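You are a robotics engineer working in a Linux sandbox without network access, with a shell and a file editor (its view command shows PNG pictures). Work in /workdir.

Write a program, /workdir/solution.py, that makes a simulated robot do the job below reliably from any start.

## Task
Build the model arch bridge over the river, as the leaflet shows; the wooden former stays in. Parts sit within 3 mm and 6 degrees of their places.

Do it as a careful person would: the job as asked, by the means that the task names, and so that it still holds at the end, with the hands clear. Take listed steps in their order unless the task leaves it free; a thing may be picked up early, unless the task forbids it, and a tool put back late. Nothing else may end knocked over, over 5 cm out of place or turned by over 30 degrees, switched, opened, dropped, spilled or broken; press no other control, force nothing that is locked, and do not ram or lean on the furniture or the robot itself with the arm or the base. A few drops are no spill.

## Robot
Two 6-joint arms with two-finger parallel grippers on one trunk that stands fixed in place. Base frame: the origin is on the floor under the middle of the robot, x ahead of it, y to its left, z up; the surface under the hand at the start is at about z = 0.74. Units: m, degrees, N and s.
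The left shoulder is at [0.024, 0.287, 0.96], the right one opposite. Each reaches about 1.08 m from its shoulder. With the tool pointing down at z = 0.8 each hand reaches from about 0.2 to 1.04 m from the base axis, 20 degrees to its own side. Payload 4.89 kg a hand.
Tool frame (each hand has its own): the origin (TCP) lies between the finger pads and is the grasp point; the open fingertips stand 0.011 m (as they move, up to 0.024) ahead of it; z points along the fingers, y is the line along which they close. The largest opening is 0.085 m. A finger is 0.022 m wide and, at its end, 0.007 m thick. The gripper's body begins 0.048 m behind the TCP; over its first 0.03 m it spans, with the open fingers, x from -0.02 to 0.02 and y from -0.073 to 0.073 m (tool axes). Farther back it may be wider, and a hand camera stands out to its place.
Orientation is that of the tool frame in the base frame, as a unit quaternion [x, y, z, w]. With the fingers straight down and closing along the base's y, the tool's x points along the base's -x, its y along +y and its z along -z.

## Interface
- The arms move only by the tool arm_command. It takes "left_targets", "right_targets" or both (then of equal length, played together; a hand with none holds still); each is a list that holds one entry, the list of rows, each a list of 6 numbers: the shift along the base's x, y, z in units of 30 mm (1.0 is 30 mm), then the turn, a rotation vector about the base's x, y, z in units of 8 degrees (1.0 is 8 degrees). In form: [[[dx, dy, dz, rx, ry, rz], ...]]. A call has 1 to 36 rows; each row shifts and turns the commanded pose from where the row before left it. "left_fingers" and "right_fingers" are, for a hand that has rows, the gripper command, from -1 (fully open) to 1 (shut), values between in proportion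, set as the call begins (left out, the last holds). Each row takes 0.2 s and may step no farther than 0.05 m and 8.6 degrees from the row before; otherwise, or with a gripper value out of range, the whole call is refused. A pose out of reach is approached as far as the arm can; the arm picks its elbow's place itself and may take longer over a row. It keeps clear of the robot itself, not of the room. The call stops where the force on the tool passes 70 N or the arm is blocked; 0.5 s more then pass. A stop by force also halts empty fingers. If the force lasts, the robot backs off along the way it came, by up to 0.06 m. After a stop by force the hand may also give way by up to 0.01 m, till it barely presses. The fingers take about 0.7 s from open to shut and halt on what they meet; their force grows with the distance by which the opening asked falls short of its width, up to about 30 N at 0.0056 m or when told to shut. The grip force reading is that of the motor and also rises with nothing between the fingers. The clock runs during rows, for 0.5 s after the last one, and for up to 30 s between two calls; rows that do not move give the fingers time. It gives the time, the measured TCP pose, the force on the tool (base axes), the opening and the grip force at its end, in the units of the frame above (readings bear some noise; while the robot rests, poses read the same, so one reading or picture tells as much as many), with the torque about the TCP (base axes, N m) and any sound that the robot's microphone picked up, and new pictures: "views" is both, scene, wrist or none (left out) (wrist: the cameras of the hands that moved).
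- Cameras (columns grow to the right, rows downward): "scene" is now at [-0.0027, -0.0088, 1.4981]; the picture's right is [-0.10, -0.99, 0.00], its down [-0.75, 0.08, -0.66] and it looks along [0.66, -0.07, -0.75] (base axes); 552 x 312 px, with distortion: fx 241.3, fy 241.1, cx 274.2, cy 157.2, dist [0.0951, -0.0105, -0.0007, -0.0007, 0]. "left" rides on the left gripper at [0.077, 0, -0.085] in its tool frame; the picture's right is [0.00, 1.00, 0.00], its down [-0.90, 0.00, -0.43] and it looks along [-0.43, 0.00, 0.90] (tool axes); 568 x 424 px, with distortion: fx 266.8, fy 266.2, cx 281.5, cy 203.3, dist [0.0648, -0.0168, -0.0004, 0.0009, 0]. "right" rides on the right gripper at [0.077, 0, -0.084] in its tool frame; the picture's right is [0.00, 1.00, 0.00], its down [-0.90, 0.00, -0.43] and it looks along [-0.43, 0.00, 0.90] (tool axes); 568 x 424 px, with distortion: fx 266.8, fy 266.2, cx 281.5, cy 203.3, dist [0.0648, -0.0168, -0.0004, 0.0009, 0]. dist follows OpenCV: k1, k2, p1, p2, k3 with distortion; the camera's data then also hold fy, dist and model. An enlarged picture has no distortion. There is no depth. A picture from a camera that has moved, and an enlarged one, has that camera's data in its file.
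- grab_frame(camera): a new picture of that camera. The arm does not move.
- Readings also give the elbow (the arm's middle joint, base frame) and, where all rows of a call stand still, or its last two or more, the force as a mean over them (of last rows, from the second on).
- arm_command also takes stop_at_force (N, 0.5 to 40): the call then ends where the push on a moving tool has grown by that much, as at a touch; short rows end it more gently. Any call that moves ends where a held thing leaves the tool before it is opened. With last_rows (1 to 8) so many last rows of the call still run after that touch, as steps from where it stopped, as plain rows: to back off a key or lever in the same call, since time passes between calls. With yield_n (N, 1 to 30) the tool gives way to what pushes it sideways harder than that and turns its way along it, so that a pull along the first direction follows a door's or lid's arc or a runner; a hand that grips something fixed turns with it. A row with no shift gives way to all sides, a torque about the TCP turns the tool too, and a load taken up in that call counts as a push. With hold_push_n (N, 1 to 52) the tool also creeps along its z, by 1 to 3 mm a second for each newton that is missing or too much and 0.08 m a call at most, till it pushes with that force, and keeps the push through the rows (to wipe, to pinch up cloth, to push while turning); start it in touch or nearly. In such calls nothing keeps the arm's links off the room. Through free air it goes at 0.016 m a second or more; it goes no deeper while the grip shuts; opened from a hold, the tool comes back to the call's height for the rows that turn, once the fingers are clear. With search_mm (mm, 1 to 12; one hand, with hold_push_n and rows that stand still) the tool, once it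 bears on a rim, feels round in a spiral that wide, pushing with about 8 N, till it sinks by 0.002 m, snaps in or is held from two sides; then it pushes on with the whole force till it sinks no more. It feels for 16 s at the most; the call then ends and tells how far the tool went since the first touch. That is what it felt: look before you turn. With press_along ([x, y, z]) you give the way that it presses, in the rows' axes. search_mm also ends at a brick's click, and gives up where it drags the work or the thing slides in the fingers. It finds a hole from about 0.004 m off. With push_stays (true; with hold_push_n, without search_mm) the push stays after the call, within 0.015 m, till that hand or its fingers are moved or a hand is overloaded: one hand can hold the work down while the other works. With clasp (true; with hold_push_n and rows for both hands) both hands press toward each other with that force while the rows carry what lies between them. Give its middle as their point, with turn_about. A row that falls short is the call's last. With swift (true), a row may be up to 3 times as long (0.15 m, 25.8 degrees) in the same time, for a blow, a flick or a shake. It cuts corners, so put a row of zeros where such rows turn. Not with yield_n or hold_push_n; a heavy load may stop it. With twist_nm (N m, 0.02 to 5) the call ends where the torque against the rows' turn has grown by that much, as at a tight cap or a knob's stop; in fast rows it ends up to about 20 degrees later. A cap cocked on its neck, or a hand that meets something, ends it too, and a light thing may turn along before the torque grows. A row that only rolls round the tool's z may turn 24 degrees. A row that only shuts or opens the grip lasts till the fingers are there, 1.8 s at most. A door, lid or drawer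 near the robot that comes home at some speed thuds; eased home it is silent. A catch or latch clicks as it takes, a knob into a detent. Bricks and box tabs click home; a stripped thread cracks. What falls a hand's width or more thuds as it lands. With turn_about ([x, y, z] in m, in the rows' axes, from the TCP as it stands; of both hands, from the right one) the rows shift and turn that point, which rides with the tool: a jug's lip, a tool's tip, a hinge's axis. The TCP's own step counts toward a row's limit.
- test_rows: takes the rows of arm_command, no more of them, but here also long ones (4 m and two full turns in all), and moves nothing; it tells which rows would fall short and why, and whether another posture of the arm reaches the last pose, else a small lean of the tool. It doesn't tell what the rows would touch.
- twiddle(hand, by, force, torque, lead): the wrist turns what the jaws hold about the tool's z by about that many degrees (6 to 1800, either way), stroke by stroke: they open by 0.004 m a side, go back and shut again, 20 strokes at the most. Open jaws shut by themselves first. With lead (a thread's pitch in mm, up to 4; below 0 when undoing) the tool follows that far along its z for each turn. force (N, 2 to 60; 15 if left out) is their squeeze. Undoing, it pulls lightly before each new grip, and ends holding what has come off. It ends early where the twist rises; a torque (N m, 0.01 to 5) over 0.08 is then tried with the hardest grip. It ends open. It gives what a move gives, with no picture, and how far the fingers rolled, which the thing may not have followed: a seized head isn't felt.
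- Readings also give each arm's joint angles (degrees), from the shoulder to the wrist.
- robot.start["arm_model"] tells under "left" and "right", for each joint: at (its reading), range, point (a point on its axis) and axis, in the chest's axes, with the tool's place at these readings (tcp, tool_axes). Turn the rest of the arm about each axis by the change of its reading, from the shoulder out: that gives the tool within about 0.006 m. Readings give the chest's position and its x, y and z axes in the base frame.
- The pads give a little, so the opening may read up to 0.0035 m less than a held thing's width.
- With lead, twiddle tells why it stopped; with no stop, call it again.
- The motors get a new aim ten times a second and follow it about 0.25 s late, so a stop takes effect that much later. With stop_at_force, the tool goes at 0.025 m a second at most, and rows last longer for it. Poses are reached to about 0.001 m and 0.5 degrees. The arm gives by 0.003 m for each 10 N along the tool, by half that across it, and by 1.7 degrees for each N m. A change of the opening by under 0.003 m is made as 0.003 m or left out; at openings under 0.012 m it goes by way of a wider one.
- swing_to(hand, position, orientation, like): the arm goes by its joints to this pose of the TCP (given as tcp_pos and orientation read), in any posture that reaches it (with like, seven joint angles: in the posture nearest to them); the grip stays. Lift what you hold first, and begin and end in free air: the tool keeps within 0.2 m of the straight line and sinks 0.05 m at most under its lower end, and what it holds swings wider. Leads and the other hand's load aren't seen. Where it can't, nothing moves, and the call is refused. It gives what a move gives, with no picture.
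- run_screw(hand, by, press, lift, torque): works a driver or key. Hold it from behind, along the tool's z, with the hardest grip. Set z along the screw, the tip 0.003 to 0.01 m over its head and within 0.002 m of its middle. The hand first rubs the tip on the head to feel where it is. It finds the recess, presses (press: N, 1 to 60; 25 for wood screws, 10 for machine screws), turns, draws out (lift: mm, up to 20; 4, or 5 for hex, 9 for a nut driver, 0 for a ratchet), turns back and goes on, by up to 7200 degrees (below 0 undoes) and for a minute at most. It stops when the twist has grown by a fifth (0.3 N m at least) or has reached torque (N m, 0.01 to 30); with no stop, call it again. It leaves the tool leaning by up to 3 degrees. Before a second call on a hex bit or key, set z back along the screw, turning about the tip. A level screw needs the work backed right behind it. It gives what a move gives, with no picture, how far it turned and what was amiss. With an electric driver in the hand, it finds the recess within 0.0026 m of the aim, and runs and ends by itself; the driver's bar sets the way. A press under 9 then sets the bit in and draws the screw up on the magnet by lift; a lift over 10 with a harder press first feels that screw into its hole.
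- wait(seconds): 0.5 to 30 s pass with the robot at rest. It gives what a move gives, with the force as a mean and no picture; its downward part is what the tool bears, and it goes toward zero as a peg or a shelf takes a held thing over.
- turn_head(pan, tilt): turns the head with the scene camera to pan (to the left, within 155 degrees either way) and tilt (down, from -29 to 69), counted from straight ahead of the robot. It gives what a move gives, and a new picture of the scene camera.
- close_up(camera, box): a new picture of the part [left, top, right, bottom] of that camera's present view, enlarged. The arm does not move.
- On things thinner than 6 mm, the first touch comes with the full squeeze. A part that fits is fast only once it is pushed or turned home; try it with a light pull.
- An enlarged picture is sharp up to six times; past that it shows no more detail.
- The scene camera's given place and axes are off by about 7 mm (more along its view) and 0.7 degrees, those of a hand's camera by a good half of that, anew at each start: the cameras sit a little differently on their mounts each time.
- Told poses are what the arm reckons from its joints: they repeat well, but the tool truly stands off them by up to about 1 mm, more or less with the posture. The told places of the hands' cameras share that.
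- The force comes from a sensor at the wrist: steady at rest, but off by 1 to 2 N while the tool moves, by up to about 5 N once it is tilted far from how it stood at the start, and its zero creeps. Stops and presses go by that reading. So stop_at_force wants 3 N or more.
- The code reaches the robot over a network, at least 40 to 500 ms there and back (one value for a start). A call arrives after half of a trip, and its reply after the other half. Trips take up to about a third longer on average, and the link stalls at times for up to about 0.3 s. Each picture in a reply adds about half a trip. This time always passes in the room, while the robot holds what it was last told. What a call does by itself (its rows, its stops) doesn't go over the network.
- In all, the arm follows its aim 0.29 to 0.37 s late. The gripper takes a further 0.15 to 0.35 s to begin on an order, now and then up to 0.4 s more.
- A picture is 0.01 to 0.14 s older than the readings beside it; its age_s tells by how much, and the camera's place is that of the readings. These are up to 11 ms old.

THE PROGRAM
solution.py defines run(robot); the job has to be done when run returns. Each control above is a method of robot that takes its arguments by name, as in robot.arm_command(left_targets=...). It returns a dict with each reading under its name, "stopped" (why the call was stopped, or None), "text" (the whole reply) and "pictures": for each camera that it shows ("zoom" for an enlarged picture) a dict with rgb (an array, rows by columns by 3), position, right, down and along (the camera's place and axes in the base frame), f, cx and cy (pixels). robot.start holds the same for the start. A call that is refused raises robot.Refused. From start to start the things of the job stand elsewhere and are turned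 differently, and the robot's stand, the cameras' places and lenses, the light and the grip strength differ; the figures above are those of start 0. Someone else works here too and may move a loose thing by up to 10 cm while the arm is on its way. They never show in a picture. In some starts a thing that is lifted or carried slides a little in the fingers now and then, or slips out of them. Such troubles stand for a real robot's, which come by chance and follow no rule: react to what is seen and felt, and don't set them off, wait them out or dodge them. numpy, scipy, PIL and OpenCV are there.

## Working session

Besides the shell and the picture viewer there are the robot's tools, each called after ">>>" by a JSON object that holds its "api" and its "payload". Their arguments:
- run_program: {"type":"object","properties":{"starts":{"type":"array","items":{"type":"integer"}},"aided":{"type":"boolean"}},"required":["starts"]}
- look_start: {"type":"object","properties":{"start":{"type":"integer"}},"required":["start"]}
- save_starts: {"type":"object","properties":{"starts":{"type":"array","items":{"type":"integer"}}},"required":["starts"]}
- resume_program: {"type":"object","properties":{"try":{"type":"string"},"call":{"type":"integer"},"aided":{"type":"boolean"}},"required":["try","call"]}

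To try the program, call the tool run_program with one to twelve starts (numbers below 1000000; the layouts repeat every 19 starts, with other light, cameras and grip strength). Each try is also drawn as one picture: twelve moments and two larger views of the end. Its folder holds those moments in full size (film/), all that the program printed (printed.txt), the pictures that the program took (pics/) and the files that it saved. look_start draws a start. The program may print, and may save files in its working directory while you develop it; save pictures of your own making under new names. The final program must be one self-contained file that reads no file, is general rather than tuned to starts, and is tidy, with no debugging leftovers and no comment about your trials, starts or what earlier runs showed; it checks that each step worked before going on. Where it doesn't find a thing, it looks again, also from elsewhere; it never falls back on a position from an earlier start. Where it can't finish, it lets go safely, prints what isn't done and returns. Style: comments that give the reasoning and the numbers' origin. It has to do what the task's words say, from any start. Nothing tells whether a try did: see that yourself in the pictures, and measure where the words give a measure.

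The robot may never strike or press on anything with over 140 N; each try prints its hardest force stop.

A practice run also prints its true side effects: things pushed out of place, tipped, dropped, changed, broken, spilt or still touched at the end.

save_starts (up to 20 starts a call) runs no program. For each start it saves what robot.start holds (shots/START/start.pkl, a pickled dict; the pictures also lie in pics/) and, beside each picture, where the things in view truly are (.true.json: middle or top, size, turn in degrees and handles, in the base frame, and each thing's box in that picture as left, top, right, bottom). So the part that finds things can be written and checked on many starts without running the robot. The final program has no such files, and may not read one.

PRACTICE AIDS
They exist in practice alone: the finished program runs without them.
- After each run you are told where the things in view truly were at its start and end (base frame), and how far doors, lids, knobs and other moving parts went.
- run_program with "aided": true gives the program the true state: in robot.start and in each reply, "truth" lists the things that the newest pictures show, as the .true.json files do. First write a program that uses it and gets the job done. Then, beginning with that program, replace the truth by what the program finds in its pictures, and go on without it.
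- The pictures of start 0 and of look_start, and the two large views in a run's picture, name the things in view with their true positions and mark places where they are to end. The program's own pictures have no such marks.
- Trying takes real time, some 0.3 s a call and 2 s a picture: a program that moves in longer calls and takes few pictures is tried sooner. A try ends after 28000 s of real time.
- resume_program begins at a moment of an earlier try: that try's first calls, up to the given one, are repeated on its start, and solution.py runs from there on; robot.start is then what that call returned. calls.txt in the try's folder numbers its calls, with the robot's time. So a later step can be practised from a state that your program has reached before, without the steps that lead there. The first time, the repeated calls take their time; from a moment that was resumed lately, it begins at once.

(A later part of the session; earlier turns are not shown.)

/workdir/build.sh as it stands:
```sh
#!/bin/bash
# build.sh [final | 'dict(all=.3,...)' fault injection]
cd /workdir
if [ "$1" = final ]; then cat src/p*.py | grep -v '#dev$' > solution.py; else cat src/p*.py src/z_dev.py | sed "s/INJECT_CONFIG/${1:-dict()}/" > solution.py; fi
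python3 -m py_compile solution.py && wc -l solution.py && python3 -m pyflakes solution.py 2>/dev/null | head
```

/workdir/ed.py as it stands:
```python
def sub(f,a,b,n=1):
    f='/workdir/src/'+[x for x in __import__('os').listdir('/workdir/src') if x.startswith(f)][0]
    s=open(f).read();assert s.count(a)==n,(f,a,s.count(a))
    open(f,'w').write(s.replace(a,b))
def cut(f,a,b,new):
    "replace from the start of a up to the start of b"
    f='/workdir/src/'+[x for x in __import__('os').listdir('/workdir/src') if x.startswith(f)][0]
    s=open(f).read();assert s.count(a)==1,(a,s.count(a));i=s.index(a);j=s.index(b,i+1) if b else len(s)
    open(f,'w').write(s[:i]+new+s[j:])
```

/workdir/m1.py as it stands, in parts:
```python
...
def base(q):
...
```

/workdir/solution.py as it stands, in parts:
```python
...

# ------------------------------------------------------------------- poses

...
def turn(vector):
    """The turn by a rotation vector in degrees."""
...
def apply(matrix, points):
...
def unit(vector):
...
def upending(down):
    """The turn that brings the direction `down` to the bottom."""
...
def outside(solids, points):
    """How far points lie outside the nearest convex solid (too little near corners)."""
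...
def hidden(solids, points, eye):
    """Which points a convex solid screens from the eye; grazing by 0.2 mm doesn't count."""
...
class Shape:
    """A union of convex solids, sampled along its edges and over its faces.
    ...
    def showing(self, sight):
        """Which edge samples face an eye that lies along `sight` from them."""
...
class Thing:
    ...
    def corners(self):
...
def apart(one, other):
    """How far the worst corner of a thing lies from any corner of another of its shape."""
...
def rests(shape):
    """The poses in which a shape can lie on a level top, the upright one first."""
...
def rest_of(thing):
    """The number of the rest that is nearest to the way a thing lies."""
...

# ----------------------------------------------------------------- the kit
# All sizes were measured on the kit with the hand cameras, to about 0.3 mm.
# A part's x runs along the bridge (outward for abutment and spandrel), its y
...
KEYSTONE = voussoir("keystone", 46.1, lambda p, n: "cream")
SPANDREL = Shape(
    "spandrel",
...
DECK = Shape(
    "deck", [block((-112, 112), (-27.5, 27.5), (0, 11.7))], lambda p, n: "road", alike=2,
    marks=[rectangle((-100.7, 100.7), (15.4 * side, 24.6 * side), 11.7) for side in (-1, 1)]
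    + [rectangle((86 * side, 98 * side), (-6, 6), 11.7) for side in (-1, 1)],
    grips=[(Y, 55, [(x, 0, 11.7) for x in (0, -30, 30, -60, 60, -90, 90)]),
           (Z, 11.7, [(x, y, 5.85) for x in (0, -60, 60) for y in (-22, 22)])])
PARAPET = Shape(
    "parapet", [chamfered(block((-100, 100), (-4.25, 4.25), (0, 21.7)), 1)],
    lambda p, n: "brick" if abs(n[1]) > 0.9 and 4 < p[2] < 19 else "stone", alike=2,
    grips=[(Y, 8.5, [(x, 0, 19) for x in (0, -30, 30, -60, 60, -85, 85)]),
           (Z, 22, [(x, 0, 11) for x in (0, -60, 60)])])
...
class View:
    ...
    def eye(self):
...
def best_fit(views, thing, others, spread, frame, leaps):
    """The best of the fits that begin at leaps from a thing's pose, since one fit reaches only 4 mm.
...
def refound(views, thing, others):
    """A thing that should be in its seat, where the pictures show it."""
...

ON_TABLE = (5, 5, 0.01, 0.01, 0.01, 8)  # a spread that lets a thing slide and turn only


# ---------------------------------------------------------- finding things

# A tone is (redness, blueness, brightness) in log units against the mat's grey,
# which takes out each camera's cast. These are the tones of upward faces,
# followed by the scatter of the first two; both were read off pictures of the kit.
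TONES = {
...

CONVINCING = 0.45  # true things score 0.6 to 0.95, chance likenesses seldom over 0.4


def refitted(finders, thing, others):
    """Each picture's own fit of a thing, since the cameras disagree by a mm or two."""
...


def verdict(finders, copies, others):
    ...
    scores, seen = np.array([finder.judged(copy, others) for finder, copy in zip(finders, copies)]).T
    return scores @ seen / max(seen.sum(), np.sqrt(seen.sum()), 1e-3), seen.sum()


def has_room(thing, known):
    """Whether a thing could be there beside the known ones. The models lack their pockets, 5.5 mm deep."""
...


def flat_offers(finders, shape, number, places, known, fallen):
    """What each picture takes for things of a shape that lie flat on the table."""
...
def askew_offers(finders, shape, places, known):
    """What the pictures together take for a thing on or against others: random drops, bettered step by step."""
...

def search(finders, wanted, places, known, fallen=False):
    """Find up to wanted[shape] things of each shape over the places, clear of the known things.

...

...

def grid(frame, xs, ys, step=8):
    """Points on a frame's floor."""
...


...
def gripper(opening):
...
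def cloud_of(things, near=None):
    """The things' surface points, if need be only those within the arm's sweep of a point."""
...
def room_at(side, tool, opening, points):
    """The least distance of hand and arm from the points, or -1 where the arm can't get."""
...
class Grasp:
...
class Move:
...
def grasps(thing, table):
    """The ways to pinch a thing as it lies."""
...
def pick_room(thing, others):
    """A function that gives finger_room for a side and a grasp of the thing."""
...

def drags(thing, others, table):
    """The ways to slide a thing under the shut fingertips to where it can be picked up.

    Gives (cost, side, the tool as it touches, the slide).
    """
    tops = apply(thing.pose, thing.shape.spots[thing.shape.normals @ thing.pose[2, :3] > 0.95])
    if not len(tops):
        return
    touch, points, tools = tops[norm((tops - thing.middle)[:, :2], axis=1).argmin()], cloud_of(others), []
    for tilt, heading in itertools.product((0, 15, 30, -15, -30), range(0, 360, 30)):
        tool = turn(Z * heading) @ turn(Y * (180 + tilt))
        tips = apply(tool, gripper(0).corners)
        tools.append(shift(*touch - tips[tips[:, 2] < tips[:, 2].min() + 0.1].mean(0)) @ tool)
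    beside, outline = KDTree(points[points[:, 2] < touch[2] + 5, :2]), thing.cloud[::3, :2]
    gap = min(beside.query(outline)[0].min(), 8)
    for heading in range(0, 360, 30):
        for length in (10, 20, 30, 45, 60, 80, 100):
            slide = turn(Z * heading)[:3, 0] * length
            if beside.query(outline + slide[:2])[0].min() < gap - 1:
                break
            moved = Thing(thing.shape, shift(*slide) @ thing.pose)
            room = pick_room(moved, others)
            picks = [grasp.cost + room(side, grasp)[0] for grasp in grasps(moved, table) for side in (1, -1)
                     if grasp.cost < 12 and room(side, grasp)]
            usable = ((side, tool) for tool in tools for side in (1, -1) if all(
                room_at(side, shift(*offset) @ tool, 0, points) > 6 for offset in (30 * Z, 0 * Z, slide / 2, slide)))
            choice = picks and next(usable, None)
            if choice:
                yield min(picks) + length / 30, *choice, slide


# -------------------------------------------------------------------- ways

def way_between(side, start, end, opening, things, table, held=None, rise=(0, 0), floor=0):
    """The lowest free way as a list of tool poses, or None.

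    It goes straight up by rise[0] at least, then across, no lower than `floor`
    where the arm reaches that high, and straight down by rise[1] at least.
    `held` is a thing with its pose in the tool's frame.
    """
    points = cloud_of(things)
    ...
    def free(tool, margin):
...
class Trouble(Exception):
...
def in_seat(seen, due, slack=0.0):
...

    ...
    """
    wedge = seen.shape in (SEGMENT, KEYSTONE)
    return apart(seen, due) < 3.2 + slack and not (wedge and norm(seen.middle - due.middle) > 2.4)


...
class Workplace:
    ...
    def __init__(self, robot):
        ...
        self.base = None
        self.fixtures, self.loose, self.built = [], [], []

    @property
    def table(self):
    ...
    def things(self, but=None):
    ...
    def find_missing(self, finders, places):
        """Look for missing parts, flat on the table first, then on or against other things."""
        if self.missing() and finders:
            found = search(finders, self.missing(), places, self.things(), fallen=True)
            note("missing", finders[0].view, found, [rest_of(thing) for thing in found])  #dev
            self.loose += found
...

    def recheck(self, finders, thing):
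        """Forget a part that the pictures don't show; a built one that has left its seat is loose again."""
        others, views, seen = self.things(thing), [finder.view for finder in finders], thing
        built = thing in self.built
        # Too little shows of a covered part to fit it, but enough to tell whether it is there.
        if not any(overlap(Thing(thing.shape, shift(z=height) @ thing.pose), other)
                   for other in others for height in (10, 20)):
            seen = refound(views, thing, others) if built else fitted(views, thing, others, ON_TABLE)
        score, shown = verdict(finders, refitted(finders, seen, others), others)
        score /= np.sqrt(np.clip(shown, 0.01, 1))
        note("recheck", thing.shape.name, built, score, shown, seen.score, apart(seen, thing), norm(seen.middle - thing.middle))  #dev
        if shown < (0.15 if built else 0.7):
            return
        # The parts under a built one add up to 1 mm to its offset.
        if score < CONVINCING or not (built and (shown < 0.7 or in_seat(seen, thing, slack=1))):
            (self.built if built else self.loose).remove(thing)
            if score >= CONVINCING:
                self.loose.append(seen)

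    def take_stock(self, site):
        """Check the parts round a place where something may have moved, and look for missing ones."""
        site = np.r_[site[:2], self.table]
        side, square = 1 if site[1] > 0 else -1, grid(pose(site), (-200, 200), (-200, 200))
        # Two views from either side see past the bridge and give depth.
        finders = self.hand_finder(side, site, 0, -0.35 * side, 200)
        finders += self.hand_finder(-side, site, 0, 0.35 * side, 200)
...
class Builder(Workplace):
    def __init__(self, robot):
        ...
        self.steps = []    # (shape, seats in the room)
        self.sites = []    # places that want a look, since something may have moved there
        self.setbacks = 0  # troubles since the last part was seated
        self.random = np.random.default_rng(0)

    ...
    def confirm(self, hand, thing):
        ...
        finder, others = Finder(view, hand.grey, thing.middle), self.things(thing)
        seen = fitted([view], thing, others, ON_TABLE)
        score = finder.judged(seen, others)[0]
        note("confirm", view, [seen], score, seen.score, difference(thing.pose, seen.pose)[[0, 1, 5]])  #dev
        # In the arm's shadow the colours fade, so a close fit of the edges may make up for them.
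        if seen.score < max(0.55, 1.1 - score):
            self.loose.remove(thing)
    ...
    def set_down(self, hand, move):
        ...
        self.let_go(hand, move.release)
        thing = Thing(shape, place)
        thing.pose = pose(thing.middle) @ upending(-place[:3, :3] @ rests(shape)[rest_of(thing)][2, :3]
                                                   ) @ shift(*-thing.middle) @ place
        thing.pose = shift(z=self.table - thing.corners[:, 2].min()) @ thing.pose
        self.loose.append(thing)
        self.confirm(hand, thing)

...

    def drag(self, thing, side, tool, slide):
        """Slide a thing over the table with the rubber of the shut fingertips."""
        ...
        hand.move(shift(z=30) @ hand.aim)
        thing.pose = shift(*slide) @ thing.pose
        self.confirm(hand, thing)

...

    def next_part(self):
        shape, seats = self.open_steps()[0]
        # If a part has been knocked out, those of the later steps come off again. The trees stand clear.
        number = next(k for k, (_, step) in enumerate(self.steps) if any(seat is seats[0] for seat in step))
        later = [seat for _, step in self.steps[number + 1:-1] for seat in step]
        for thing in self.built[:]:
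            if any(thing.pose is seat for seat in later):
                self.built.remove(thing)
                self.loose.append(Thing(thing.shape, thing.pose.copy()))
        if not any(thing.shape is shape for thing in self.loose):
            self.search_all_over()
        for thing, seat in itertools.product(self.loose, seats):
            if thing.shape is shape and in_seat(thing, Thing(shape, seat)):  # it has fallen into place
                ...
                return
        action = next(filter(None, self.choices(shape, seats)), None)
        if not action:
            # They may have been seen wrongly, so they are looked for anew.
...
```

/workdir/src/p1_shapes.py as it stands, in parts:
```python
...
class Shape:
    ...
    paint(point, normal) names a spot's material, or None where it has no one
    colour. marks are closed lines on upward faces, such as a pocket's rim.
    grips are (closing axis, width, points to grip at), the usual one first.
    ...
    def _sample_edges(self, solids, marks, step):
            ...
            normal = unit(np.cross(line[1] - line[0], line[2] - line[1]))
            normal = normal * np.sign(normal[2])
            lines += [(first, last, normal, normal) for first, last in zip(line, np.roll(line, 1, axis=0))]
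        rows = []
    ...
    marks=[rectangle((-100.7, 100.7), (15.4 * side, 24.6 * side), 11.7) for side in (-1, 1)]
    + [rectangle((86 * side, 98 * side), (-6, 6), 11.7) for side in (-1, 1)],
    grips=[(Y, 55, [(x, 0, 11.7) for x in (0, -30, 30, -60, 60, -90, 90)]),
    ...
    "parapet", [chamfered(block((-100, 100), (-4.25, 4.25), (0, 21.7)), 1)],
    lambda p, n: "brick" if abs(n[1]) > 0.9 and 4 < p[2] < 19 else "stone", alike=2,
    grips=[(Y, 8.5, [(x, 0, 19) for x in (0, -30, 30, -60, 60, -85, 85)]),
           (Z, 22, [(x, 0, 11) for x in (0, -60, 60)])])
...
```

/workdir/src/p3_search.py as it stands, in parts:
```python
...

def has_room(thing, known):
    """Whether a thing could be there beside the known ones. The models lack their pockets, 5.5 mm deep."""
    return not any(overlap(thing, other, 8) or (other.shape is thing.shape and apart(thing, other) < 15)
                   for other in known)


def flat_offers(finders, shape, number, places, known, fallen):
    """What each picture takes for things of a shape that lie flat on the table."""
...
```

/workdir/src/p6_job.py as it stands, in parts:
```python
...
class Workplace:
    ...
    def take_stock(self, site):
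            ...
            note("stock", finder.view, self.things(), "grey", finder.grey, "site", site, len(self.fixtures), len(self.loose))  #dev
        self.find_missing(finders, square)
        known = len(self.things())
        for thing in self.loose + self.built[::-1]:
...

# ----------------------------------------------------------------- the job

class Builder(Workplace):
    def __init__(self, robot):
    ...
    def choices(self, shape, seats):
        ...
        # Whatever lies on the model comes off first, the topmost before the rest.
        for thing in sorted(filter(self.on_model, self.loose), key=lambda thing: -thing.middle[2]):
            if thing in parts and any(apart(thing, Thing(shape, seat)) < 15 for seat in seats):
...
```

```bash
cd /workdir && python3 - <<'Q'
from ed import *
sub('p1','''            normal = normal * np.sign(normal[2])
''','''            normal = normal * np.sign(normal @ (line[0] - self.middle))
''')
sub('p1','marks are closed lines on upward faces, such as','marks are closed lines on its faces, such as')
sub('p1','''    + [rectangle((86 * side, 98 * side), (-6, 6), 11.7) for side in (-1, 1)],''','''    + [rectangle((86 * side, 98 * side), (-6, 6), z) for side in (-1, 1) for z in (0, 11.7)],''')
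sub('p1','''    lambda p, n: "brick" if abs(n[1]) > 0.9 and 4 < p[2] < 19 else "stone", alike=2,
''','''    lambda p, n: "brick" if abs(n[1]) > 0.9 and 5 < p[2] < 19.2 else "stone", alike=2,
    marks=[rectangle((-100, 100), (5, 19.2), y)[:, (0, 2, 1)] for y in (-4.25, 4.25)],
''')
Q
./build.sh; grep -n "^def rectangle" -A4 src/p1_shapes.py
cat > t24.py <<'Q'
# t24.py runs : covered wedges in stock views, against the truth
from t19 import *
from tr import truths
import re
def cases(run):
    log=open(f'runs/{run}/log.txt').read();A=[(int(c),int(x)) for c,x in re.findall(r'\[(\d+) [^]]*\] stock #(\d+)',log)];ns=[n for c,n in A];TR=truths('runs/'+run)
    for c,n in A:
        if n-1 in ns: continue
        F,T,site=stock(run,n);e=pickle.load(open(f'runs/{run}/n{n:03d}_stock.pkl','rb'))['extra'];B=T[e[4]+e[5]:]
        if 'missing #%d'%(n+len(F)) in log: T=T+[t for t in load(run,n+len(F))[1] if t.score>=0]
        tr=[x for cc,k,t in TR if c-4<=cc<=c for x in t]
        yield n,F,T,B,lambda t:min([norm(np.array(x['centre'])*1000-t.middle) for x in tr if t.shape.name.split()[-1] in x['name']]+[99])
if __name__=='__main__':
  for run in sys.argv[1:]:
    for n,F,T,B,miss in cases(run):
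        o=[]
        for t in B:
            O=[x for x in T if x is not t]
            if t.shape not in (SEGMENT,KEYSTONE) or not any(overlap(Thing(t.shape,shift(z=h)@t.pose),x) for x in O for h in (10,20)): continue
            R=[]
            for dy in (0,-5,5,-10,10,-15,15):
                g=Thing(t.shape,t.pose@shift(y=dy));s=fitted([f.view for f in F],g,O,(1,2.5,.5,.5,.5,4),g.pose)
                v,sh=verdict(F,refitted(F,s,O),O);R.append((v/np.sqrt(np.clip(sh,.01,1)),sh,s.score,norm(s.middle-t.middle)))
            v0,sh0=verdict(F,refitted(F,t,O),O);v0/=np.sqrt(np.clip(sh0,.01,1))
            b=max([r for r in R if r[3]>3.5] or [(0,0,0,0)])
            o.append((run,n,t.shape.name[:3],round(miss(t),1),round(v0,2),round(sh0,2),*np.round(R[0],2),*np.round(b,2)))
        for x in o: print(*x,flush=True)
Q
(python3 t24.py $(cd runs; ls -d 015* 016* 018_start34) > v/a.txt &  python3 t24.py $(cd runs; ls -d 017* 018_start35 018_start36) > v/b.txt; wait); cat v/a.txt v/b.txt > v/c.txt; wc -l v/c.txt; echo displaced; awk '$4>2.8' v/c.txt | head -30; echo; echo in-seat-suspicious; awk '$4<=2.8 && $6>.15 && ($5<.5 || $11>$5+.03)' v/c.txt | head -50
```

```text
2125 solution.py
97:def rectangle(xs, ys, z):
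98-    return block(xs, ys, [z])[[0, 1, 3, 2]]
99-
100-
101-def chamfered(corners, size):
160 v/c.txt
displaced
016_start25 98 arc 3.2 0.57 0.2 0.72 0.18 0.84 3.08 0.64 0.42 0.7 3.55
016_start25 98 arc 13.1 0.47 0.4 0.47 0.39 0.6 1.25 0.76 0.95 0.94 13.77
016_start25 98 arc 27.6 0.15 0.64 0.15 0.64 0.49 1.87 0.2 0.79 0.4 5.08
016_start25 98 key 99 0.16 0.48 0.17 0.57 0.49 0.63 0.24 0.28 0.46 11.38
016_start25 127 arc 3.2 0.68 0.28 0.76 0.28 0.93 3.27 0.85 0.1 0.87 8.81
016_start25 127 arc 13.1 0.29 0.3 0.33 0.3 0.71 2.67 0.61 0.4 0.88 13.88
016_start25 127 arc 27.6 0.17 0.3 0.19 0.29 0.62 1.13 0.25 0.41 0.46 8.18
016_start25 127 key 99 0.19 0.21 0.18 0.21 0.53 0.43 0.33 0.12 0.78 5.68
018_start34 66 arc 8.7 0.54 0.7 0.53 0.71 0.72 1.23 0.7 1.16 0.86 9.13
018_start34 86 arc 8.7 0.54 0.59 0.58 0.59 0.72 1.62 0.86 0.68 0.97 10.14
018_start34 95 arc 8.7 0.62 1.17 0.55 1.15 0.62 1.14 0.75 1.48 0.91 8.97
018_start34 107 arc 8.7 0.65 0.24 0.72 0.24 0.79 0.91 0.79 0.07 1.0 12.8
018_start34 122 arc 8.7 0.58 0.24 0.64 0.24 0.83 1.04 0.77 0.45 1.0 10.02
018_start34 133 arc 8.7 0.6 0.26 0.58 0.25 0.65 1.49 0.79 0.44 0.99 9.57
018_start34 146 arc 8.7 0.64 0.24 0.6 0.24 0.73 1.11 0.76 0.44 0.89 9.33
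018_start35 66 arc 8.6 0.54 1.19 0.56 1.14 0.65 1.39 0.81 1.46 0.71 7.93
018_start35 66 arc 13.9 0.44 1.11 0.49 1.13 0.54 1.15 0.85 1.75 0.88 14.06
018_start36 71 arc 6.9 0.69 1.04 0.65 1.03 0.75 1.03 0.76 1.28 0.88 6.7
018_start36 71 arc 7.9 0.64 1.14 0.63 1.14 0.72 1.18 0.79 1.4 0.93 7.62
018_start36 80 arc 6.9 0.54 1.46 0.75 1.54 0.68 3.46 0.77 1.59 0.89 6.91

in-seat-suspicious
015_start12 89 arc 1.0 0.8 0.22 0.79 0.22 0.87 1.2 0.91 0.09 0.96 12.86
015_start12 89 arc 1.4 0.74 0.26 0.74 0.25 0.89 2.28 0.92 0.09 0.82 11.75
015_start12 89 arc 1.1 0.79 0.3 0.8 0.3 0.92 1.87 0.85 0.16 0.93 7.8
015_start12 89 arc 1.2 0.81 0.21 0.83 0.21 0.89 1.35 0.86 0.07 0.93 9.76
015_start12 102 arc 1.0 0.81 0.22 0.81 0.22 0.9 1.09 0.91 0.1 0.48 7.87
015_start12 102 arc 1.4 0.73 0.26 0.73 0.26 0.85 2.16 0.91 0.09 0.64 10.62
015_start14 96 arc 1.0 0.78 0.71 0.82 0.71 0.88 2.02 0.92 0.08 1.0 14.12
015_start14 96 arc 0.9 0.82 0.42 0.82 0.42 0.82 1.02 0.92 0.07 1.0 15.25
015_start14 96 arc 1.4 0.68 0.38 0.69 0.36 0.72 0.58 0.9 0.11 1.0 12.5
015_start14 96 arc 0.8 0.72 0.36 0.74 0.46 0.84 1.3 0.87 0.09 0.96 9.37
015_start14 114 arc 0.9 0.84 0.23 0.84 0.23 0.96 1.22 0.89 0.1 1.0 11.66
015_start14 114 arc 1.4 0.66 0.29 0.67 0.29 0.66 0.87 0.79 0.15 0.93 9.25
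015_start14 114 arc 0.8 0.66 0.22 0.66 0.3 0.76 1.61 0.82 0.09 0.96 9.85
015_start18 94 arc 1.0 0.8 0.21 0.84 0.22 0.81 1.39 0.85 0.1 0.6 6.88
015_start2 92 arc 1.9 0.73 0.21 0.74 0.21 0.92 0.63 0.94 0.1 0.94 9.05
015_start2 92 arc 0.4 0.83 0.22 0.83 0.22 0.92 0.89 0.94 0.09 0.74 8.82
016_start23 82 arc 1.0 0.75 0.25 0.76 0.24 0.92 0.59 0.87 0.1 0.59 9.95
016_start23 82 arc 1.1 0.81 0.22 0.83 0.22 0.94 1.5 0.94 0.1 0.87 11.53
016_start23 82 arc 1.0 0.59 0.34 0.59 0.34 0.7 3.19 0.82 0.14 0.93 8.32
016_start23 106 arc 1.0 0.82 0.25 0.76 0.24 0.9 0.42 0.93 0.1 0.68 7.98
016_start23 106 arc 1.1 0.82 0.22 0.79 0.22 0.94 1.58 0.93 0.11 0.83 9.43
016_start23 106 arc 1.0 0.61 0.32 0.59 0.33 0.7 3.06 0.79 0.14 0.71 6.94
016_start25 127 arc 1.4 0.85 0.19 0.89 0.19 0.94 0.45 0.9 0.11 0.73 8.56
016_start26 117 arc 1.0 0.8 0.22 0.78 0.22 0.9 1.54 0.91 0.11 0.65 9.38
016_start26 117 arc 0.9 0.73 0.3 0.77 0.3 0.71 1.69 0.81 0.16 0.93 7.64
016_start27 131 arc 1.3 0.74 0.21 0.75 0.21 0.7 1.34 0.85 0.1 0.85 8.17
018_start34 86 arc 1.1 0.78 0.22 0.79 0.22 0.94 1.31 0.94 0.05 1.0 15.12
018_start34 107 arc 1.7 0.63 0.4 0.71 0.47 0.85 2.27 0.87 0.06 0.85 15.0
018_start34 107 arc 1.1 0.79 0.61 0.81 0.58 0.91 0.63 0.93 0.05 1.0 15.33
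018_start34 107 arc 1.2 0.79 0.51 0.82 0.52 0.91 1.18 0.85 0.1 0.96 10.16
018_start34 122 arc 1.7 0.75 0.22 0.74 0.24 0.86 0.5 0.8 0.2 0.74 3.61
018_start34 122 arc 1.1 0.84 0.22 0.82 0.22 0.96 1.13 0.88 0.11 0.89 4.31
018_start34 146 arc 1.1 0.82 0.22 0.82 0.22 0.94 1.09 0.86 0.1 0.79 8.83
017_start29 92 arc 0.8 0.74 0.25 0.76 0.24 0.86 1.63 0.85 0.1 1.0 10.39
017_start29 116 arc 0.8 0.77 0.21 0.73 0.22 0.91 0.27 0.93 0.11 0.57 7.23
017_start29 116 arc 0.9 0.69 0.3 0.89 0.29 0.97 1.6 0.79 0.1 0.81 6.57
017_start30 149 arc 0.6 0.71 0.24 0.83 0.24 0.97 0.44 0.95 0.1 0.78 9.32
017_start32 84 arc 1.6 0.8 0.22 0.81 0.25 0.89 1.08 0.9 0.09 1.0 11.57
017_start32 84 arc 1.5 0.83 0.22 0.85 0.22 0.97 0.69 0.9 0.11 1.0 10.76
017_start32 84 arc 1.5 0.66 0.23 0.67 0.24 0.74 1.23 0.85 0.1 1.0 8.79
017_start32 84 arc 1.5 0.74 0.3 0.79 0.31 0.66 0.71 0.82 0.15 0.96 8.93
017_start32 108 arc 1.6 0.8 0.25 0.79 0.25 0.96 2.16 0.89 0.09 0.65 9.93
017_start32 108 arc 1.5 0.8 0.22 0.82 0.22 0.94 0.9 0.9 0.1 0.81 10.46
017_start32 108 arc 1.5 0.65 0.23 0.65 0.23 0.73 1.39 0.81 0.09 0.91 8.39
017_start32 108 arc 1.5 0.75 0.3 0.83 0.29 0.65 0.65 0.84 0.15 0.82 8.93
018_start36 131 arc 0.7 0.75 0.23 0.76 0.23 0.89 1.46 0.88 0.08 0.71 14.72
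018_start36 131 arc 0.8 0.43 0.29 0.49 0.21 0.69 1.1 0.81 0.07 0.76 12.29
018_start36 140 arc 1.2 0.4 0.49 0.44 0.51 0.77 3.09 0.37 0.53 0.55 4.21
```

```bash
cd /workdir && awk '{e0=($5-.5)*$6; print $0, e0}' v/c.txt > /dev/null; awk -F'[][ ]' '$2>=200 && $2<=225' runs/018_start24/log.txt | cut -c1-150 | grep -v -e overhead -e placedhead -e guides; python3 ov.py 018_start24 v/o.png 3 1 60 61 018_start35:72 2>&1 | tail -3
```

```text
[204 577s 559r] placed #58 1.00 0.61 [ 0.03  0.44 -0.27] [-0.24 -0.08 -0.02]
[204 577s 559r] move spandrel left [816.51 219.85 762.96] 0 0.00 to [805.62  88.   792.21] [ 0.  0. -1.] [ 0. -0. -1.] 57.40 57.40
[207 588s 566r] confirm #60 0.54 0.59 [ 0.39 -0.54 -1.8 ]
[210 595s 572r] shut 43.70 43.40 [0.3 0.4 0.8] [-0.85  0.43 -0.11 -0.   -0.16 -0.07]
[213 599s 579r] over #61 [-0.36 -0.19  0.12 -0.03  0.04  0.36] 0.93
[215 607s 588r] seat [ 0.02  0.57 -0.48  0.04 -0.19  0.2 ] [-0.7 -0.2  4.6]
[220 612s 594r] placed #63 0.89 0.59 [-0.2   0.28 -0.24] [-0.05 -0.14  0.22]
[220 612s 594r] move spandrel right [ 806.04 -203.25  762.96] 0 1.50 to [805.59 -48.   792.21] [ 0. -0. -1.] [ 0.  0. -1.] 57.40 57.40
[223 626s 605r] confirm #65 0.92 0.86 [ 0.12  0.76 -0.05]
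```

View /workdir/v/o.png

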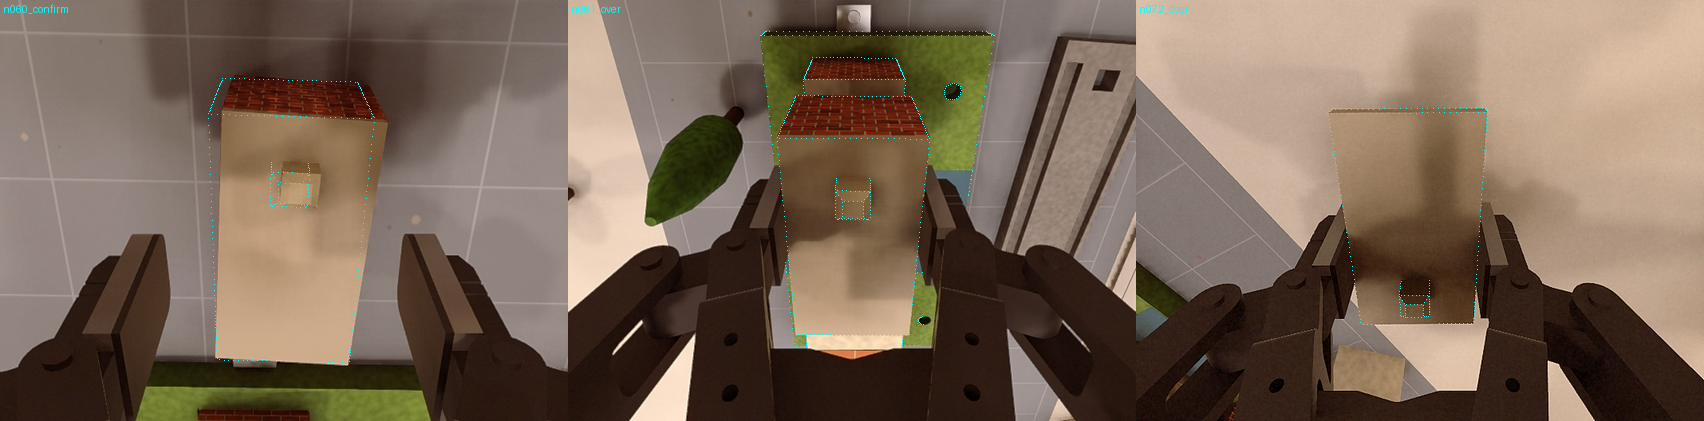

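```bash
cd /workdir && cp -r src v/src_018 && python3 - <<'Q'
from ed import *
# --- shapes
sub('p1','''# ----------------------------------------------------------------- the kit
''','''def settled(thing, floor):
    """The thing as it comes to lie, in its nearest rest, on a level top at that height."""
    place = thing.pose
    if thing.shape.alike or not rest_of(thing):
        down = -place[:3, :3] @ rests(thing.shape)[rest_of(thing)][2, :3]
        place = pose(thing.middle) @ upending(down) @ shift(*-thing.middle) @ place
    return Thing(thing.shape, shift(z=floor - apply(place, thing.shape.corners)[:, 2].min()) @ place)


# ----------------------------------------------------------------- the kit
''')
# --- vision
sub('p2','''ON_TABLE = (5, 5, 0.01, 0.01, 0.01, 8)  # a spread that lets a thing slide and turn only
''','''ON_TABLE = (5, 5, 0.01, 0.01, 0.01, 8)  # a spread that lets a thing slide and turn only


def nearby(views, thing, others):
    """A loose thing where the pictures show it, within about 8 mm."""
    leaps = [np.zeros(6)] + [size * np.eye(6)[axis] for axis in (0, 1, 5) for size in (5, -5)]
    return best_fit(views, thing, others, ON_TABLE, pose(thing.middle), leaps)
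''')
# --- search
cut('p3','CONVINCING = 0.45','def refitted','''# True things score 0.65 to 0.95, or less if half hidden. Chance likenesses reach 0.4
# among upright poses, and 0.58 among all those in which a thing can fall.
LIKELY, CONVINCING = 0.45, 0.6


''')
sub('p3','''def has_room(''','''def right_way_up(finders, thing, known):
    """The deck and the parapets have the same outline when upturned; their marks tell them apart."""
    if thing.shape not in (DECK, PARAPET):
        return thing

    def evidence(way):
        edges = sum(way.shape.showing(apply(inv(way.pose), finder.view.eye)).sum() for finder in finders)
        return (verdict(finders, refitted(finders, way, known), known)[0] - 0.4) * edges

    middle = thing.shape.middle
    return max(thing, Thing(thing.shape, thing.pose @ shift(*middle) @ turn(X * 180) @ shift(*-middle)), key=evidence)


def slid_out(finders, wedge, others):
    """A covered wedge where the pictures show it. It can move only across the bridge."""
    def evidence(thing):
        score, shown = verdict(finders, refitted(finders, thing, others), others)
        return (score - 0.5) * shown

    views = [finder.view for finder in finders]
    places = [wedge.pose @ shift(y=y) for y in (-5, 5, -10, 10, -15, 15)]
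    best = max((fitted(views, Thing(wedge.shape, place), others, (1, 2.5, 0.5, 0.5, 0.5, 4), place)
                for place in places), key=evidence)
    return best if evidence(best) > evidence(wedge) + 0.1 and apart(best, wedge) > 5 else wedge


def has_room(''')
sub('p3','''    return scores @ seen / max(seen.sum(), np.sqrt(seen.sum()), 1e-3), seen.sum()
''','''    return scores @ seen / max(seen.sum(), 1e-3), seen.sum()
''')
cut('p3','def search(finders','def grid(','''def search(finders, wanted, places, known, least=LIKELY, fallen=False):
    """Find up to wanted[shape] things of each shape over the places, clear of the known things.

    All pictures judge each offer. The finders come sharpest first.
    """
    offers, found = [], []
    for shape, number in wanted.items():
        offers += flat_offers(finders, shape, number, places, known, fallen)
        if fallen and len(finders) > 1:
            offers += askew_offers(finders, shape, places, known)
    offers = [right_way_up(finders, thing, known) if fallen else thing for thing in offers if has_room(thing, known)]
    copies = {thing: refitted(finders, thing, known) for thing in offers}

    def judge(thing):
        score, shown = verdict(finders, copies[thing], known + found)
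        thing.score = score * np.sqrt(min(shown, 1))  # a glimpse proves less than a whole view

    for thing in offers:
        judge(thing)
    while offers:
        # Big things go first: a corner of one can pass for a small thing, but not the other way.
        best = max(offers, key=lambda thing: (thing.score - 0.35) * np.sqrt(thing.shape.radius))
        offers.remove(best)
        if best.score > least and sum(thing.shape is best.shape for thing in found) < wanted[best.shape]:
            found.append(best)
            offers = [thing for thing in offers if not overlap(thing, best)]
            for thing in offers:
                if norm(thing.middle - best.middle) < best.shape.radius + 150:
                    judge(thing)
    return found


''')
# --- drags
cut('p4','def drags(','# ---------------------------------------------------------------','''def drags(thing, others, table):
    """The ways to slide a thing under the shut fingertips to where it can be picked up.

    Gives (cost, side, the tool as it touches, the slide, the thing's pose after it).
    """
    tops = apply(thing.pose, thing.shape.spots[thing.shape.normals @ thing.pose[2, :3] > 0.93])
    if not len(tops):
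        return
    floor, points, tools = max(table, thing.corners[:, 2].min()), cloud_of(others), []
    flat = settled(thing, floor)  # a thing that leans slips off its prop
    options = [grasp for grasp in grasps(flat, table) if grasp.cost < 12]
    for tilt, heading in itertools.product((0, 15, 30, -15, -30, 45, -45), range(0, 360, 30)):
        tool = turn(Z * heading) @ turn(Y * (180 + tilt))
        tips = apply(tool, gripper(0).corners)
        tools.append(shift(*-tips[tips[:, 2] < tips[:, 2].min() + 0.1].mean(0)) @ tool)
    beside = points[(floor + 3 < points[:, 2]) & (points[:, 2] < tops[:, 2].max() + 5)]

    def gap(slide):
        return outside(thing.shape.solids, apply(inv(flat.pose), beside - slide)).min(initial=8)

    lengthwise = unit(max(flat.pose[:2, 0], flat.pose[:2, 2], key=norm))
    for heading in range(0, 360, 30):
        way = turn(Z * heading)[:3, :2] @ lengthwise
        # Drawn from its middle, or from a point ahead of it, a thing doesn't turn.
        misses = [norm((tops - thing.middle - lead * way)[:, :2], axis=1) for lead in (0, 40, 80)]
        touches = [tops[miss.argmin()] for miss in misses if miss is misses[0] or miss.min() < 5]
        for length in (10, 20, 30, 45, 60, 80, 100):
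            slide = way * length
            if gap(slide) < gap(0) - 1:
                break
            room = pick_room(Thing(thing.shape, shift(*slide) @ flat.pose), others)
            picks = ((grasp.cost, room(side, Grasp(shift(*slide) @ grasp.tool, grasp.grip, grasp.width)))
                     for grasp in sorted(options, key=lambda grasp: grasp.cost) for side in (1, -1))
            pick = next((cost + free[0] for cost, free in picks if free), None)
            usable = ((side, shift(*touch) @ tool) for tool in tools for touch in touches for side in (1, -1) if all(
                room_at(side, shift(*touch + offset) @ tool, 0, points) > 6 for offset in (0, 30 * Z, slide / 2, slide)))
            choice = pick is not None and next(usable, None)
            if choice:
                yield pick + length / 30, *choice, slide, shift(*slide) @ flat.pose


''')
# --- job
sub('p6','''            found = search(finders, self.missing(), places, self.things(), fallen=True)
''','''            least = CONVINCING if self.setbacks < 4 else LIKELY
            found = search(finders, self.missing(), places, self.things(), least, fallen=True)
''')
sub('p6','''        """Look for missing parts, flat on the table first, then on or against other things."""
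''','''        """Look for missing parts, which may lie in any way. After setbacks a weaker likeness will do."""
''')
sub('p6','''        self.fixtures, self.loose, self.built = [], [], []
''','''        self.fixtures, self.loose, self.built = [], [], []
        self.setbacks = 0  # troubles since the last part was seated
''')
sub('p6','''        self.sites = []    # places that want a look, since something may have moved there
        self.setbacks = 0  # troubles since the last part was seated
''','''        self.sites = []    # places that want a look, since something may have moved there
''')
cut('p6','    def recheck(','    def take_stock(','''    def recheck(self, finders, thing):
        """Forget a part that the pictures don't show; a built one that has left its seat is loose again."""
        others, views, built = self.things(thing), [finder.view for finder in finders], thing in self.built
        covered = any(overlap(Thing(thing.shape, shift(z=height) @ thing.pose), other)
                      for other in others for height in (10, 20))
        if not built:
            seen = thing if covered else nearby(views, thing, others)
        elif not covered:
            seen = refound(views, thing, others)
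        elif thing.shape in WEDGES:
            seen = slid_out(finders, thing, others)
        else:
            return  # it is caught between a pocket or peg and what lies on it
        score, shown = verdict(finders, refitted(finders, seen, others), others)
        note("recheck", thing.shape.name, built, score, shown, seen.score, apart(seen, thing), norm(seen.middle - thing.middle), covered)  #dev
        # Where little of a part shows, it scores down to 0.4 and can't be measured.
        gone = shown > (0.15 if built else 0.7) and score < (0.3 if covered or shown < 1.5 else LIKELY)
        # The parts under a built one add up to 1 mm to its offset.
        moved = score > CONVINCING and (covered or shown > 0.7) and not (built and in_seat(seen, thing, slack=1))
        if gone or moved:
            (self.built if built else self.loose).remove(thing)
        if moved:
            self.loose.append(seen)

''')
sub('p6','''    wedge = seen.shape in (SEGMENT, KEYSTONE)
    return apart(seen, due) < 3.2 + slack and not (wedge and norm(seen.middle - due.middle) > 2.4)
''','''    return apart(seen, due) < 3.2 + slack and (seen.shape not in WEDGES or norm(seen.middle - due.middle) < 2.4)
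''')
sub('p1','''SPANDREL = Shape(''','''WEDGES = SEGMENT, KEYSTONE
SPANDREL = Shape(''')
sub('p6','''        seen = fitted([view], thing, others, ON_TABLE)
        score = finder''','''        seen = nearby([view], thing, others)
        score = finder''')
sub('p6',"if seen.score < max(0.55, 1.1 - score):","if seen.score < max(0.68, 1.1 - score):")
cut('p6','''        thing = Thing(shape, place)
        thing.pose = pose(thing.middle) @ upending''','''        self.loose.append(thing)
        self.confirm''','''        thing = settled(Thing(shape, place), self.table)
''')
sub('p6',"    def drag(self, thing, side, tool, slide):","    def drag(self, thing, side, tool, slide, place):")
sub('p6',"        thing.pose = shift(*slide) @ thing.pose\n","        thing.pose = place\n")
cut('p6','    def next_part(self):','        for thing, seat in itertools.product(self.loose, seats):','''    def next_part(self):
        shape, seats = self.open_steps()[0]
        if not any(thing.shape is shape for thing in self.loose):
            self.search_all_over()
        if not any(thing.shape is shape for thing in self.loose):
            raise Trouble(f"no {shape.name} is to be seen", self.base.middle)
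''')
sub('p6','''        action = next(filter(None, self.choices(shape, seats)), None)
''','''        # If a part has been knocked out, those of the later steps come off again. The trees stand clear.
        number = next(k for k, (_, step) in enumerate(self.steps) if any(seat is seats[0] for seat in step))
        later = [seat for _, step in self.steps[number + 1:-1] for seat in step]
        for thing in self.built[:]:
            if any(thing.pose is seat for seat in later):
                self.built.remove(thing)
                self.loose.append(Thing(thing.shape, thing.pose.copy()))
        action = next(filter(None, self.choices(shape, seats)), None)
''')
Q
./build.sh; grep -n "verdict(" src/*.py | cut -c1-120
cat > t21.py <<'Q'
# t21.py run:n ... : take_stock offline on stock views, then plan
from t19 import *
from t13 import *
import solution
def case(run,n):
    F,T,site=stock(run,n)
    e=pickle.load(open(glob.glob(f'/workdir/runs/{run}/n{n:03d}_stock.pkl')[0],'rb'))['extra'];nf,nl=e[4:6]
    b=Builder(Fake());b.base=T[0];b.fixtures=T[:nf];b.loose=T[nf:nf+nl];b.lay_out()
    for t in T[nf+nl:]:
        b.built.append(Thing(t.shape,min((s for sh,se in b.steps if sh is t.shape for s in se),key=lambda s:norm(s-t.pose))))
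    it=iter([[f] for f in F] if len(F)==3 else [[]]*(3-len(F))+[[f] for f in F]);b.hand_finder=b.head_finder=lambda *a:list(next(it));b.search_all_over=lambda:None
    return b,site
if __name__=='__main__':
  for a in sys.argv[1:]:
    run,n=a.split(':');b,site=case(run,int(n));L0=[(t.shape,t.middle) for t in b.loose];B0=list(b.built);t0=time.time();b.take_stock(site)
    print(a,f'{time.time()-t0:.0f}s','new:',*[f'{t.shape.name[:9]} {t.score:.2f} {t.middle.round()} r{rest_of(t)};' for t in b.loose if not any(s is t.shape and norm(m-t.middle)<5 for s,m in L0)],
      'unbuilt:',*[t.shape.name[:6] for t in B0 if t not in b.built],'missing:',*[s.name[:6] for s in b.missing()],end=' ',flush=True)
    if os.environ.get('P'):
        t0=time.time();b.carry=lambda m:print('carry',m.thing.shape.name,m.side,round(m.cost),m.goal[:3,3].round(),end='');b.drag=lambda t,s,tool,sl,p:print('drag',s,tool[:3,3].round(),tool[:3,2].round(2),sl.round(),end='');b.hand_over=lambda t,s,*a:print('handover',s,end='')
        try: b.next_part()
        except Trouble as e: print(e,end='')
        print(f' {time.time()-t0:.0f}s',end='')
    print(flush=True)
Q
cat dv.py | head -20
```

```text
2182 solution.py
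src/p3_search.py:178:def verdict(finders, copies, others):
src/p3_search.py:191:        return (verdict(finders, refitted(finders, way, known), known)[0] - 0.4) * edges
src/p3_search.py:200:        score, shown = verdict(finders, refitted(finders, thing, others), others)
src/p3_search.py:292:        score, shown = verdict(finders, copies[thing], known + found)
src/p6_job.py:202:        score, shown = verdict(finders, refitted(finders, seen, others), others)
import os;os.environ['OMP_NUM_THREADS']='1';os.environ['OPENBLAS_NUM_THREADS']='1'
import glob,time,pickle
exec(''.join(open(f).read() for f in sorted(glob.glob('/workdir/src/p*.py'))));note=lambda *a:None
from data import tiles,truth,base_xy
from vw import show
np.set_printoptions(precision=2,suppress=True,linewidth=170)
KIND={'brick abutment':ABUTMENT,'curved brick spandrel':SPANDREL,'wooden arch former':FORMER,'brick arch segment':SEGMENT,'keystone':KEYSTONE,'road deck':DECK,'parapet wall':PARAPET,'model poplar tree':TREE}
def true_things(s):
    return [Thing(KIND[t['name']],shift(t['centre'][0]*1000,t['centre'][1]*1000,740)@turn(Z*t['yaw'])) for t in truth(s) if t['name'] in KIND]
BASES={1:(655.6,-30),3:(705.6,20),17:(705.6,120)}
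def true_base(s):
    b=BASES[s] if s in BASES else base_xy(s)*1000
    return Thing(BASE,shift(*b,740)@turn(Z*90))
def as_view(p):
    C=np.c_[p['right'],p['down'],p['along']];u,_,vt=np.linalg.svd(C)
    rgb=p['rgb']
    if 'dist' in p:
        K=np.array([[p['f'],0,p['cx']],[0,p['fy'],p['cy']],[0,0,1]]);K2=K.copy();K2[1,1]=p['f']
        rgb=cv2.undistort(rgb,K,np.array(p['dist']),None,K2)
    return View(rgb,pose(np.array(p['position'])*1000,u@vt),p['f'],(p['cx'],p['cy']))
```

```bash
cd /workdir && sed -i '/^import solution/d' t21.py && (P=1 python3 t21.py 018_start24:76 018_start24:80 018_start34:66 018_start34:86 018_start34:122 017_start28:63 017_start32:84 > v/a.txt 2>&1 & P=1 python3 t21.py 018_start35:66 018_start36:71 018_start36:131 016_start25:98 018_start34:107 017_start29:92 > v/b.txt 2>&1; wait); cat v/a.txt v/b.txt | tail -30
```

```text
018_start24:76 29s new: deck 0.92 [907.  23. 753.] r0; unbuilt: missing: drag 1 [907.  63. 783.] [ 0.  0. -1.] [ 1. 80.  0.] 22s
018_start24:80 30s new: deck 0.93 [907.  23. 753.] r0; unbuilt: missing: drag 1 [907.  63. 783.] [ 0.  0. -1.] [ 1. 80.  0.] 18s
018_start34:66 23s new: deck 0.98 [801. -12. 796.] r0; arch segm 0.93 [696.  -6. 813.] r0; unbuilt: arch s missing: carry keystone -1 27 [446.   0. 741.] 13s
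018_start34:86 25s new: deck 0.97 [446.   0. 747.] r2; spandrel 0.90 [704. -48. 815.] r0; arch segm 0.98 [696.  -6. 814.] r0; unbuilt: arch s spandr missing: carry keystone 1 13 [665. 260. 741.] 14s
018_start34:122 13s new: tree 0.79 [890.  38. 754.] r1; arch segm 1.00 [696.  -6. 814.] r0; unbuilt: arch s missing: carry parapet 1 7 [466.  20. 741.] 23s
017_start28:63 14s new: arch segm 0.89 [807. -21. 764.] r3; unbuilt: missing: drag -1 [805. -22. 797.] [ 0.  0. -1.] [ 73. -33.   0.] 51s
017_start32:84 101s new: deck 0.62 [834. -63. 789.] r3; arch segm 0.62 [1011.  -33.  786.] r0; unbuilt: abutme abutme former arch s arch s arch s arch s keysto spandr spandr missing: abutme former arch s keysto spandr no abutment is to be seen 0s
018_start35:66 44s new: deck 0.94 [824. -57. 746.] r0; spandrel 0.89 [704. -99. 815.] r0; arch segm 0.87 [692.  -4. 814.] r0; arch segm 0.90 [697. -57. 813.] r0; keystone 0.92 [596.  47. 754.] r1; unbuilt: arch s arch s keysto spandr missing: carry spandrel 1 4 [485. -69. 741.] 0s
018_start36:71 42s new: deck 0.95 [834. 127. 753.] r0; spandrel 0.85 [704.  51. 815.] r0; arch segm 0.89 [699. 147. 813.] r0; arch segm 0.78 [699.  93. 813.] r0; keystone 0.96 [534. 161. 749.] r3; unbuilt: arch s arch s keysto spandr missing: carry spandrel 1 4 [466. 320. 740.] 0s
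018_start36:131 21s new: parapet 0.82 [699. 334. 744.] r1; unbuilt: missing: carry parapet -1 6 [686. 120. 836.] 6s
016_start25:98 35s new: deck 0.71 [665. 101. 794.] r0; arch segm 0.92 [770.  43. 813.] r0; arch segm 0.70 [890.  94. 750.] r3; unbuilt: arch s arch s missing: carry spandrel 1 4 [556. -50. 740.] 6s
018_start34:107 21s new: parapet 0.77 [541. 179. 752.] r0; arch segm 0.94 [695.  -6. 814.] r0; unbuilt: arch s missing: carry deck 1 17 [665. 280. 741.] 2s
017_start29:92 39s new: deck 0.74 [732.  44. 803.] r3; keystone 0.64 [918.  62. 781.] r5; unbuilt: arch s arch s keysto missing: arch s no arch segment is to be seen 0s
```

```bash
cd /workdir && python3 - <<'Q'
from ed import *
cut('p3','def has_room(','def flat_offers(','''def has_room(thing, known):
    """Whether a thing could be there beside the known ones. The models lack their holes, up to 9.5 mm deep."""
    return not any(overlap(thing, other, 10) or outside(other.shape.solids, apply(inv(other.pose), thing.middle)) < 0
                   for other in known)


''')
sub('p6','''    return apart(seen, due) < 3.2 + slack and (seen.shape not in WEDGES or norm(seen.middle - due.middle) < 2.4)
''','''    return (apart(seen, due) < 3.2 + slack and seen.pose[2, 2] > 0
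            and (seen.shape not in WEDGES or norm(seen.middle - due.middle) < 2.4))
''')
sub('p6',"key=lambda thing: -thing.middle[2]):","key=lambda thing: -thing.corners[:, 2].max()):")
cut('p6','''        self.find_missing(finders, square)
        known = len(self.things())''','''

# ----------------------------------------------------------------- the job''','''        for things in (self.loose, self.built):
            for thing in things[::-1]:
                self.recheck(finders, thing)
            self.find_missing(finders, square)
            self.search_all_over()
            if self.missing() and self.setbacks < 3:
                return  # what hasn't turned up may lie on the model and hide the built parts
''')
Q
./build.sh; (P=1 python3 t21.py 018_start34:66  017_start32:84 017_start28:63  > v/a.txt 2>&1 & P=1 python3 t21.py 018_start35:66 016_start25:98  017_start29:92 > v/b.txt 2>&1; wait); cat v/a.txt v/b.txt | tail -30
```

```text
2183 solution.py
018_start34:66 24s new: deck 0.85 [801. -12. 796.] r0; arch segm 0.86 [697.  -6. 813.] r0; unbuilt: arch s missing: carry deck -1 30 [446.   0. 741.] 7s
017_start32:84 28s new: deck 0.88 [807. -80. 835.] r0; unbuilt: missing:  0s
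017_start28:63 16s new: arch segm 0.82 [807. -21. 764.] r3; unbuilt: missing: drag -1 [807. -23. 797.] [ 0.  0. -1.] [ 73. -33.   0.] 62s
018_start35:66 46s new: deck 0.87 [824. -57. 746.] r0; spandrel 0.89 [704. -99. 815.] r0; arch segm 0.87 [692.  -4. 814.] r0; arch segm 0.90 [697. -57. 813.] r0; keystone 0.92 [596.  47. 754.] r1; unbuilt: arch s arch s keysto spandr missing: carry spandrel 1 4 [485. -69. 741.] 0s
016_start25:98 50s new: deck 0.90 [667. 102. 792.] r0; arch segm 0.93 [770.  43. 813.] r0; keystone 0.90 [891.  94. 749.] r3; unbuilt: arch s arch s keysto missing: arch s carry deck 1 6 [496. 110. 740.] 1s
017_start29:92 22s new: deck 0.91 [707.  20. 834.] r0; unbuilt: missing:  0s
```

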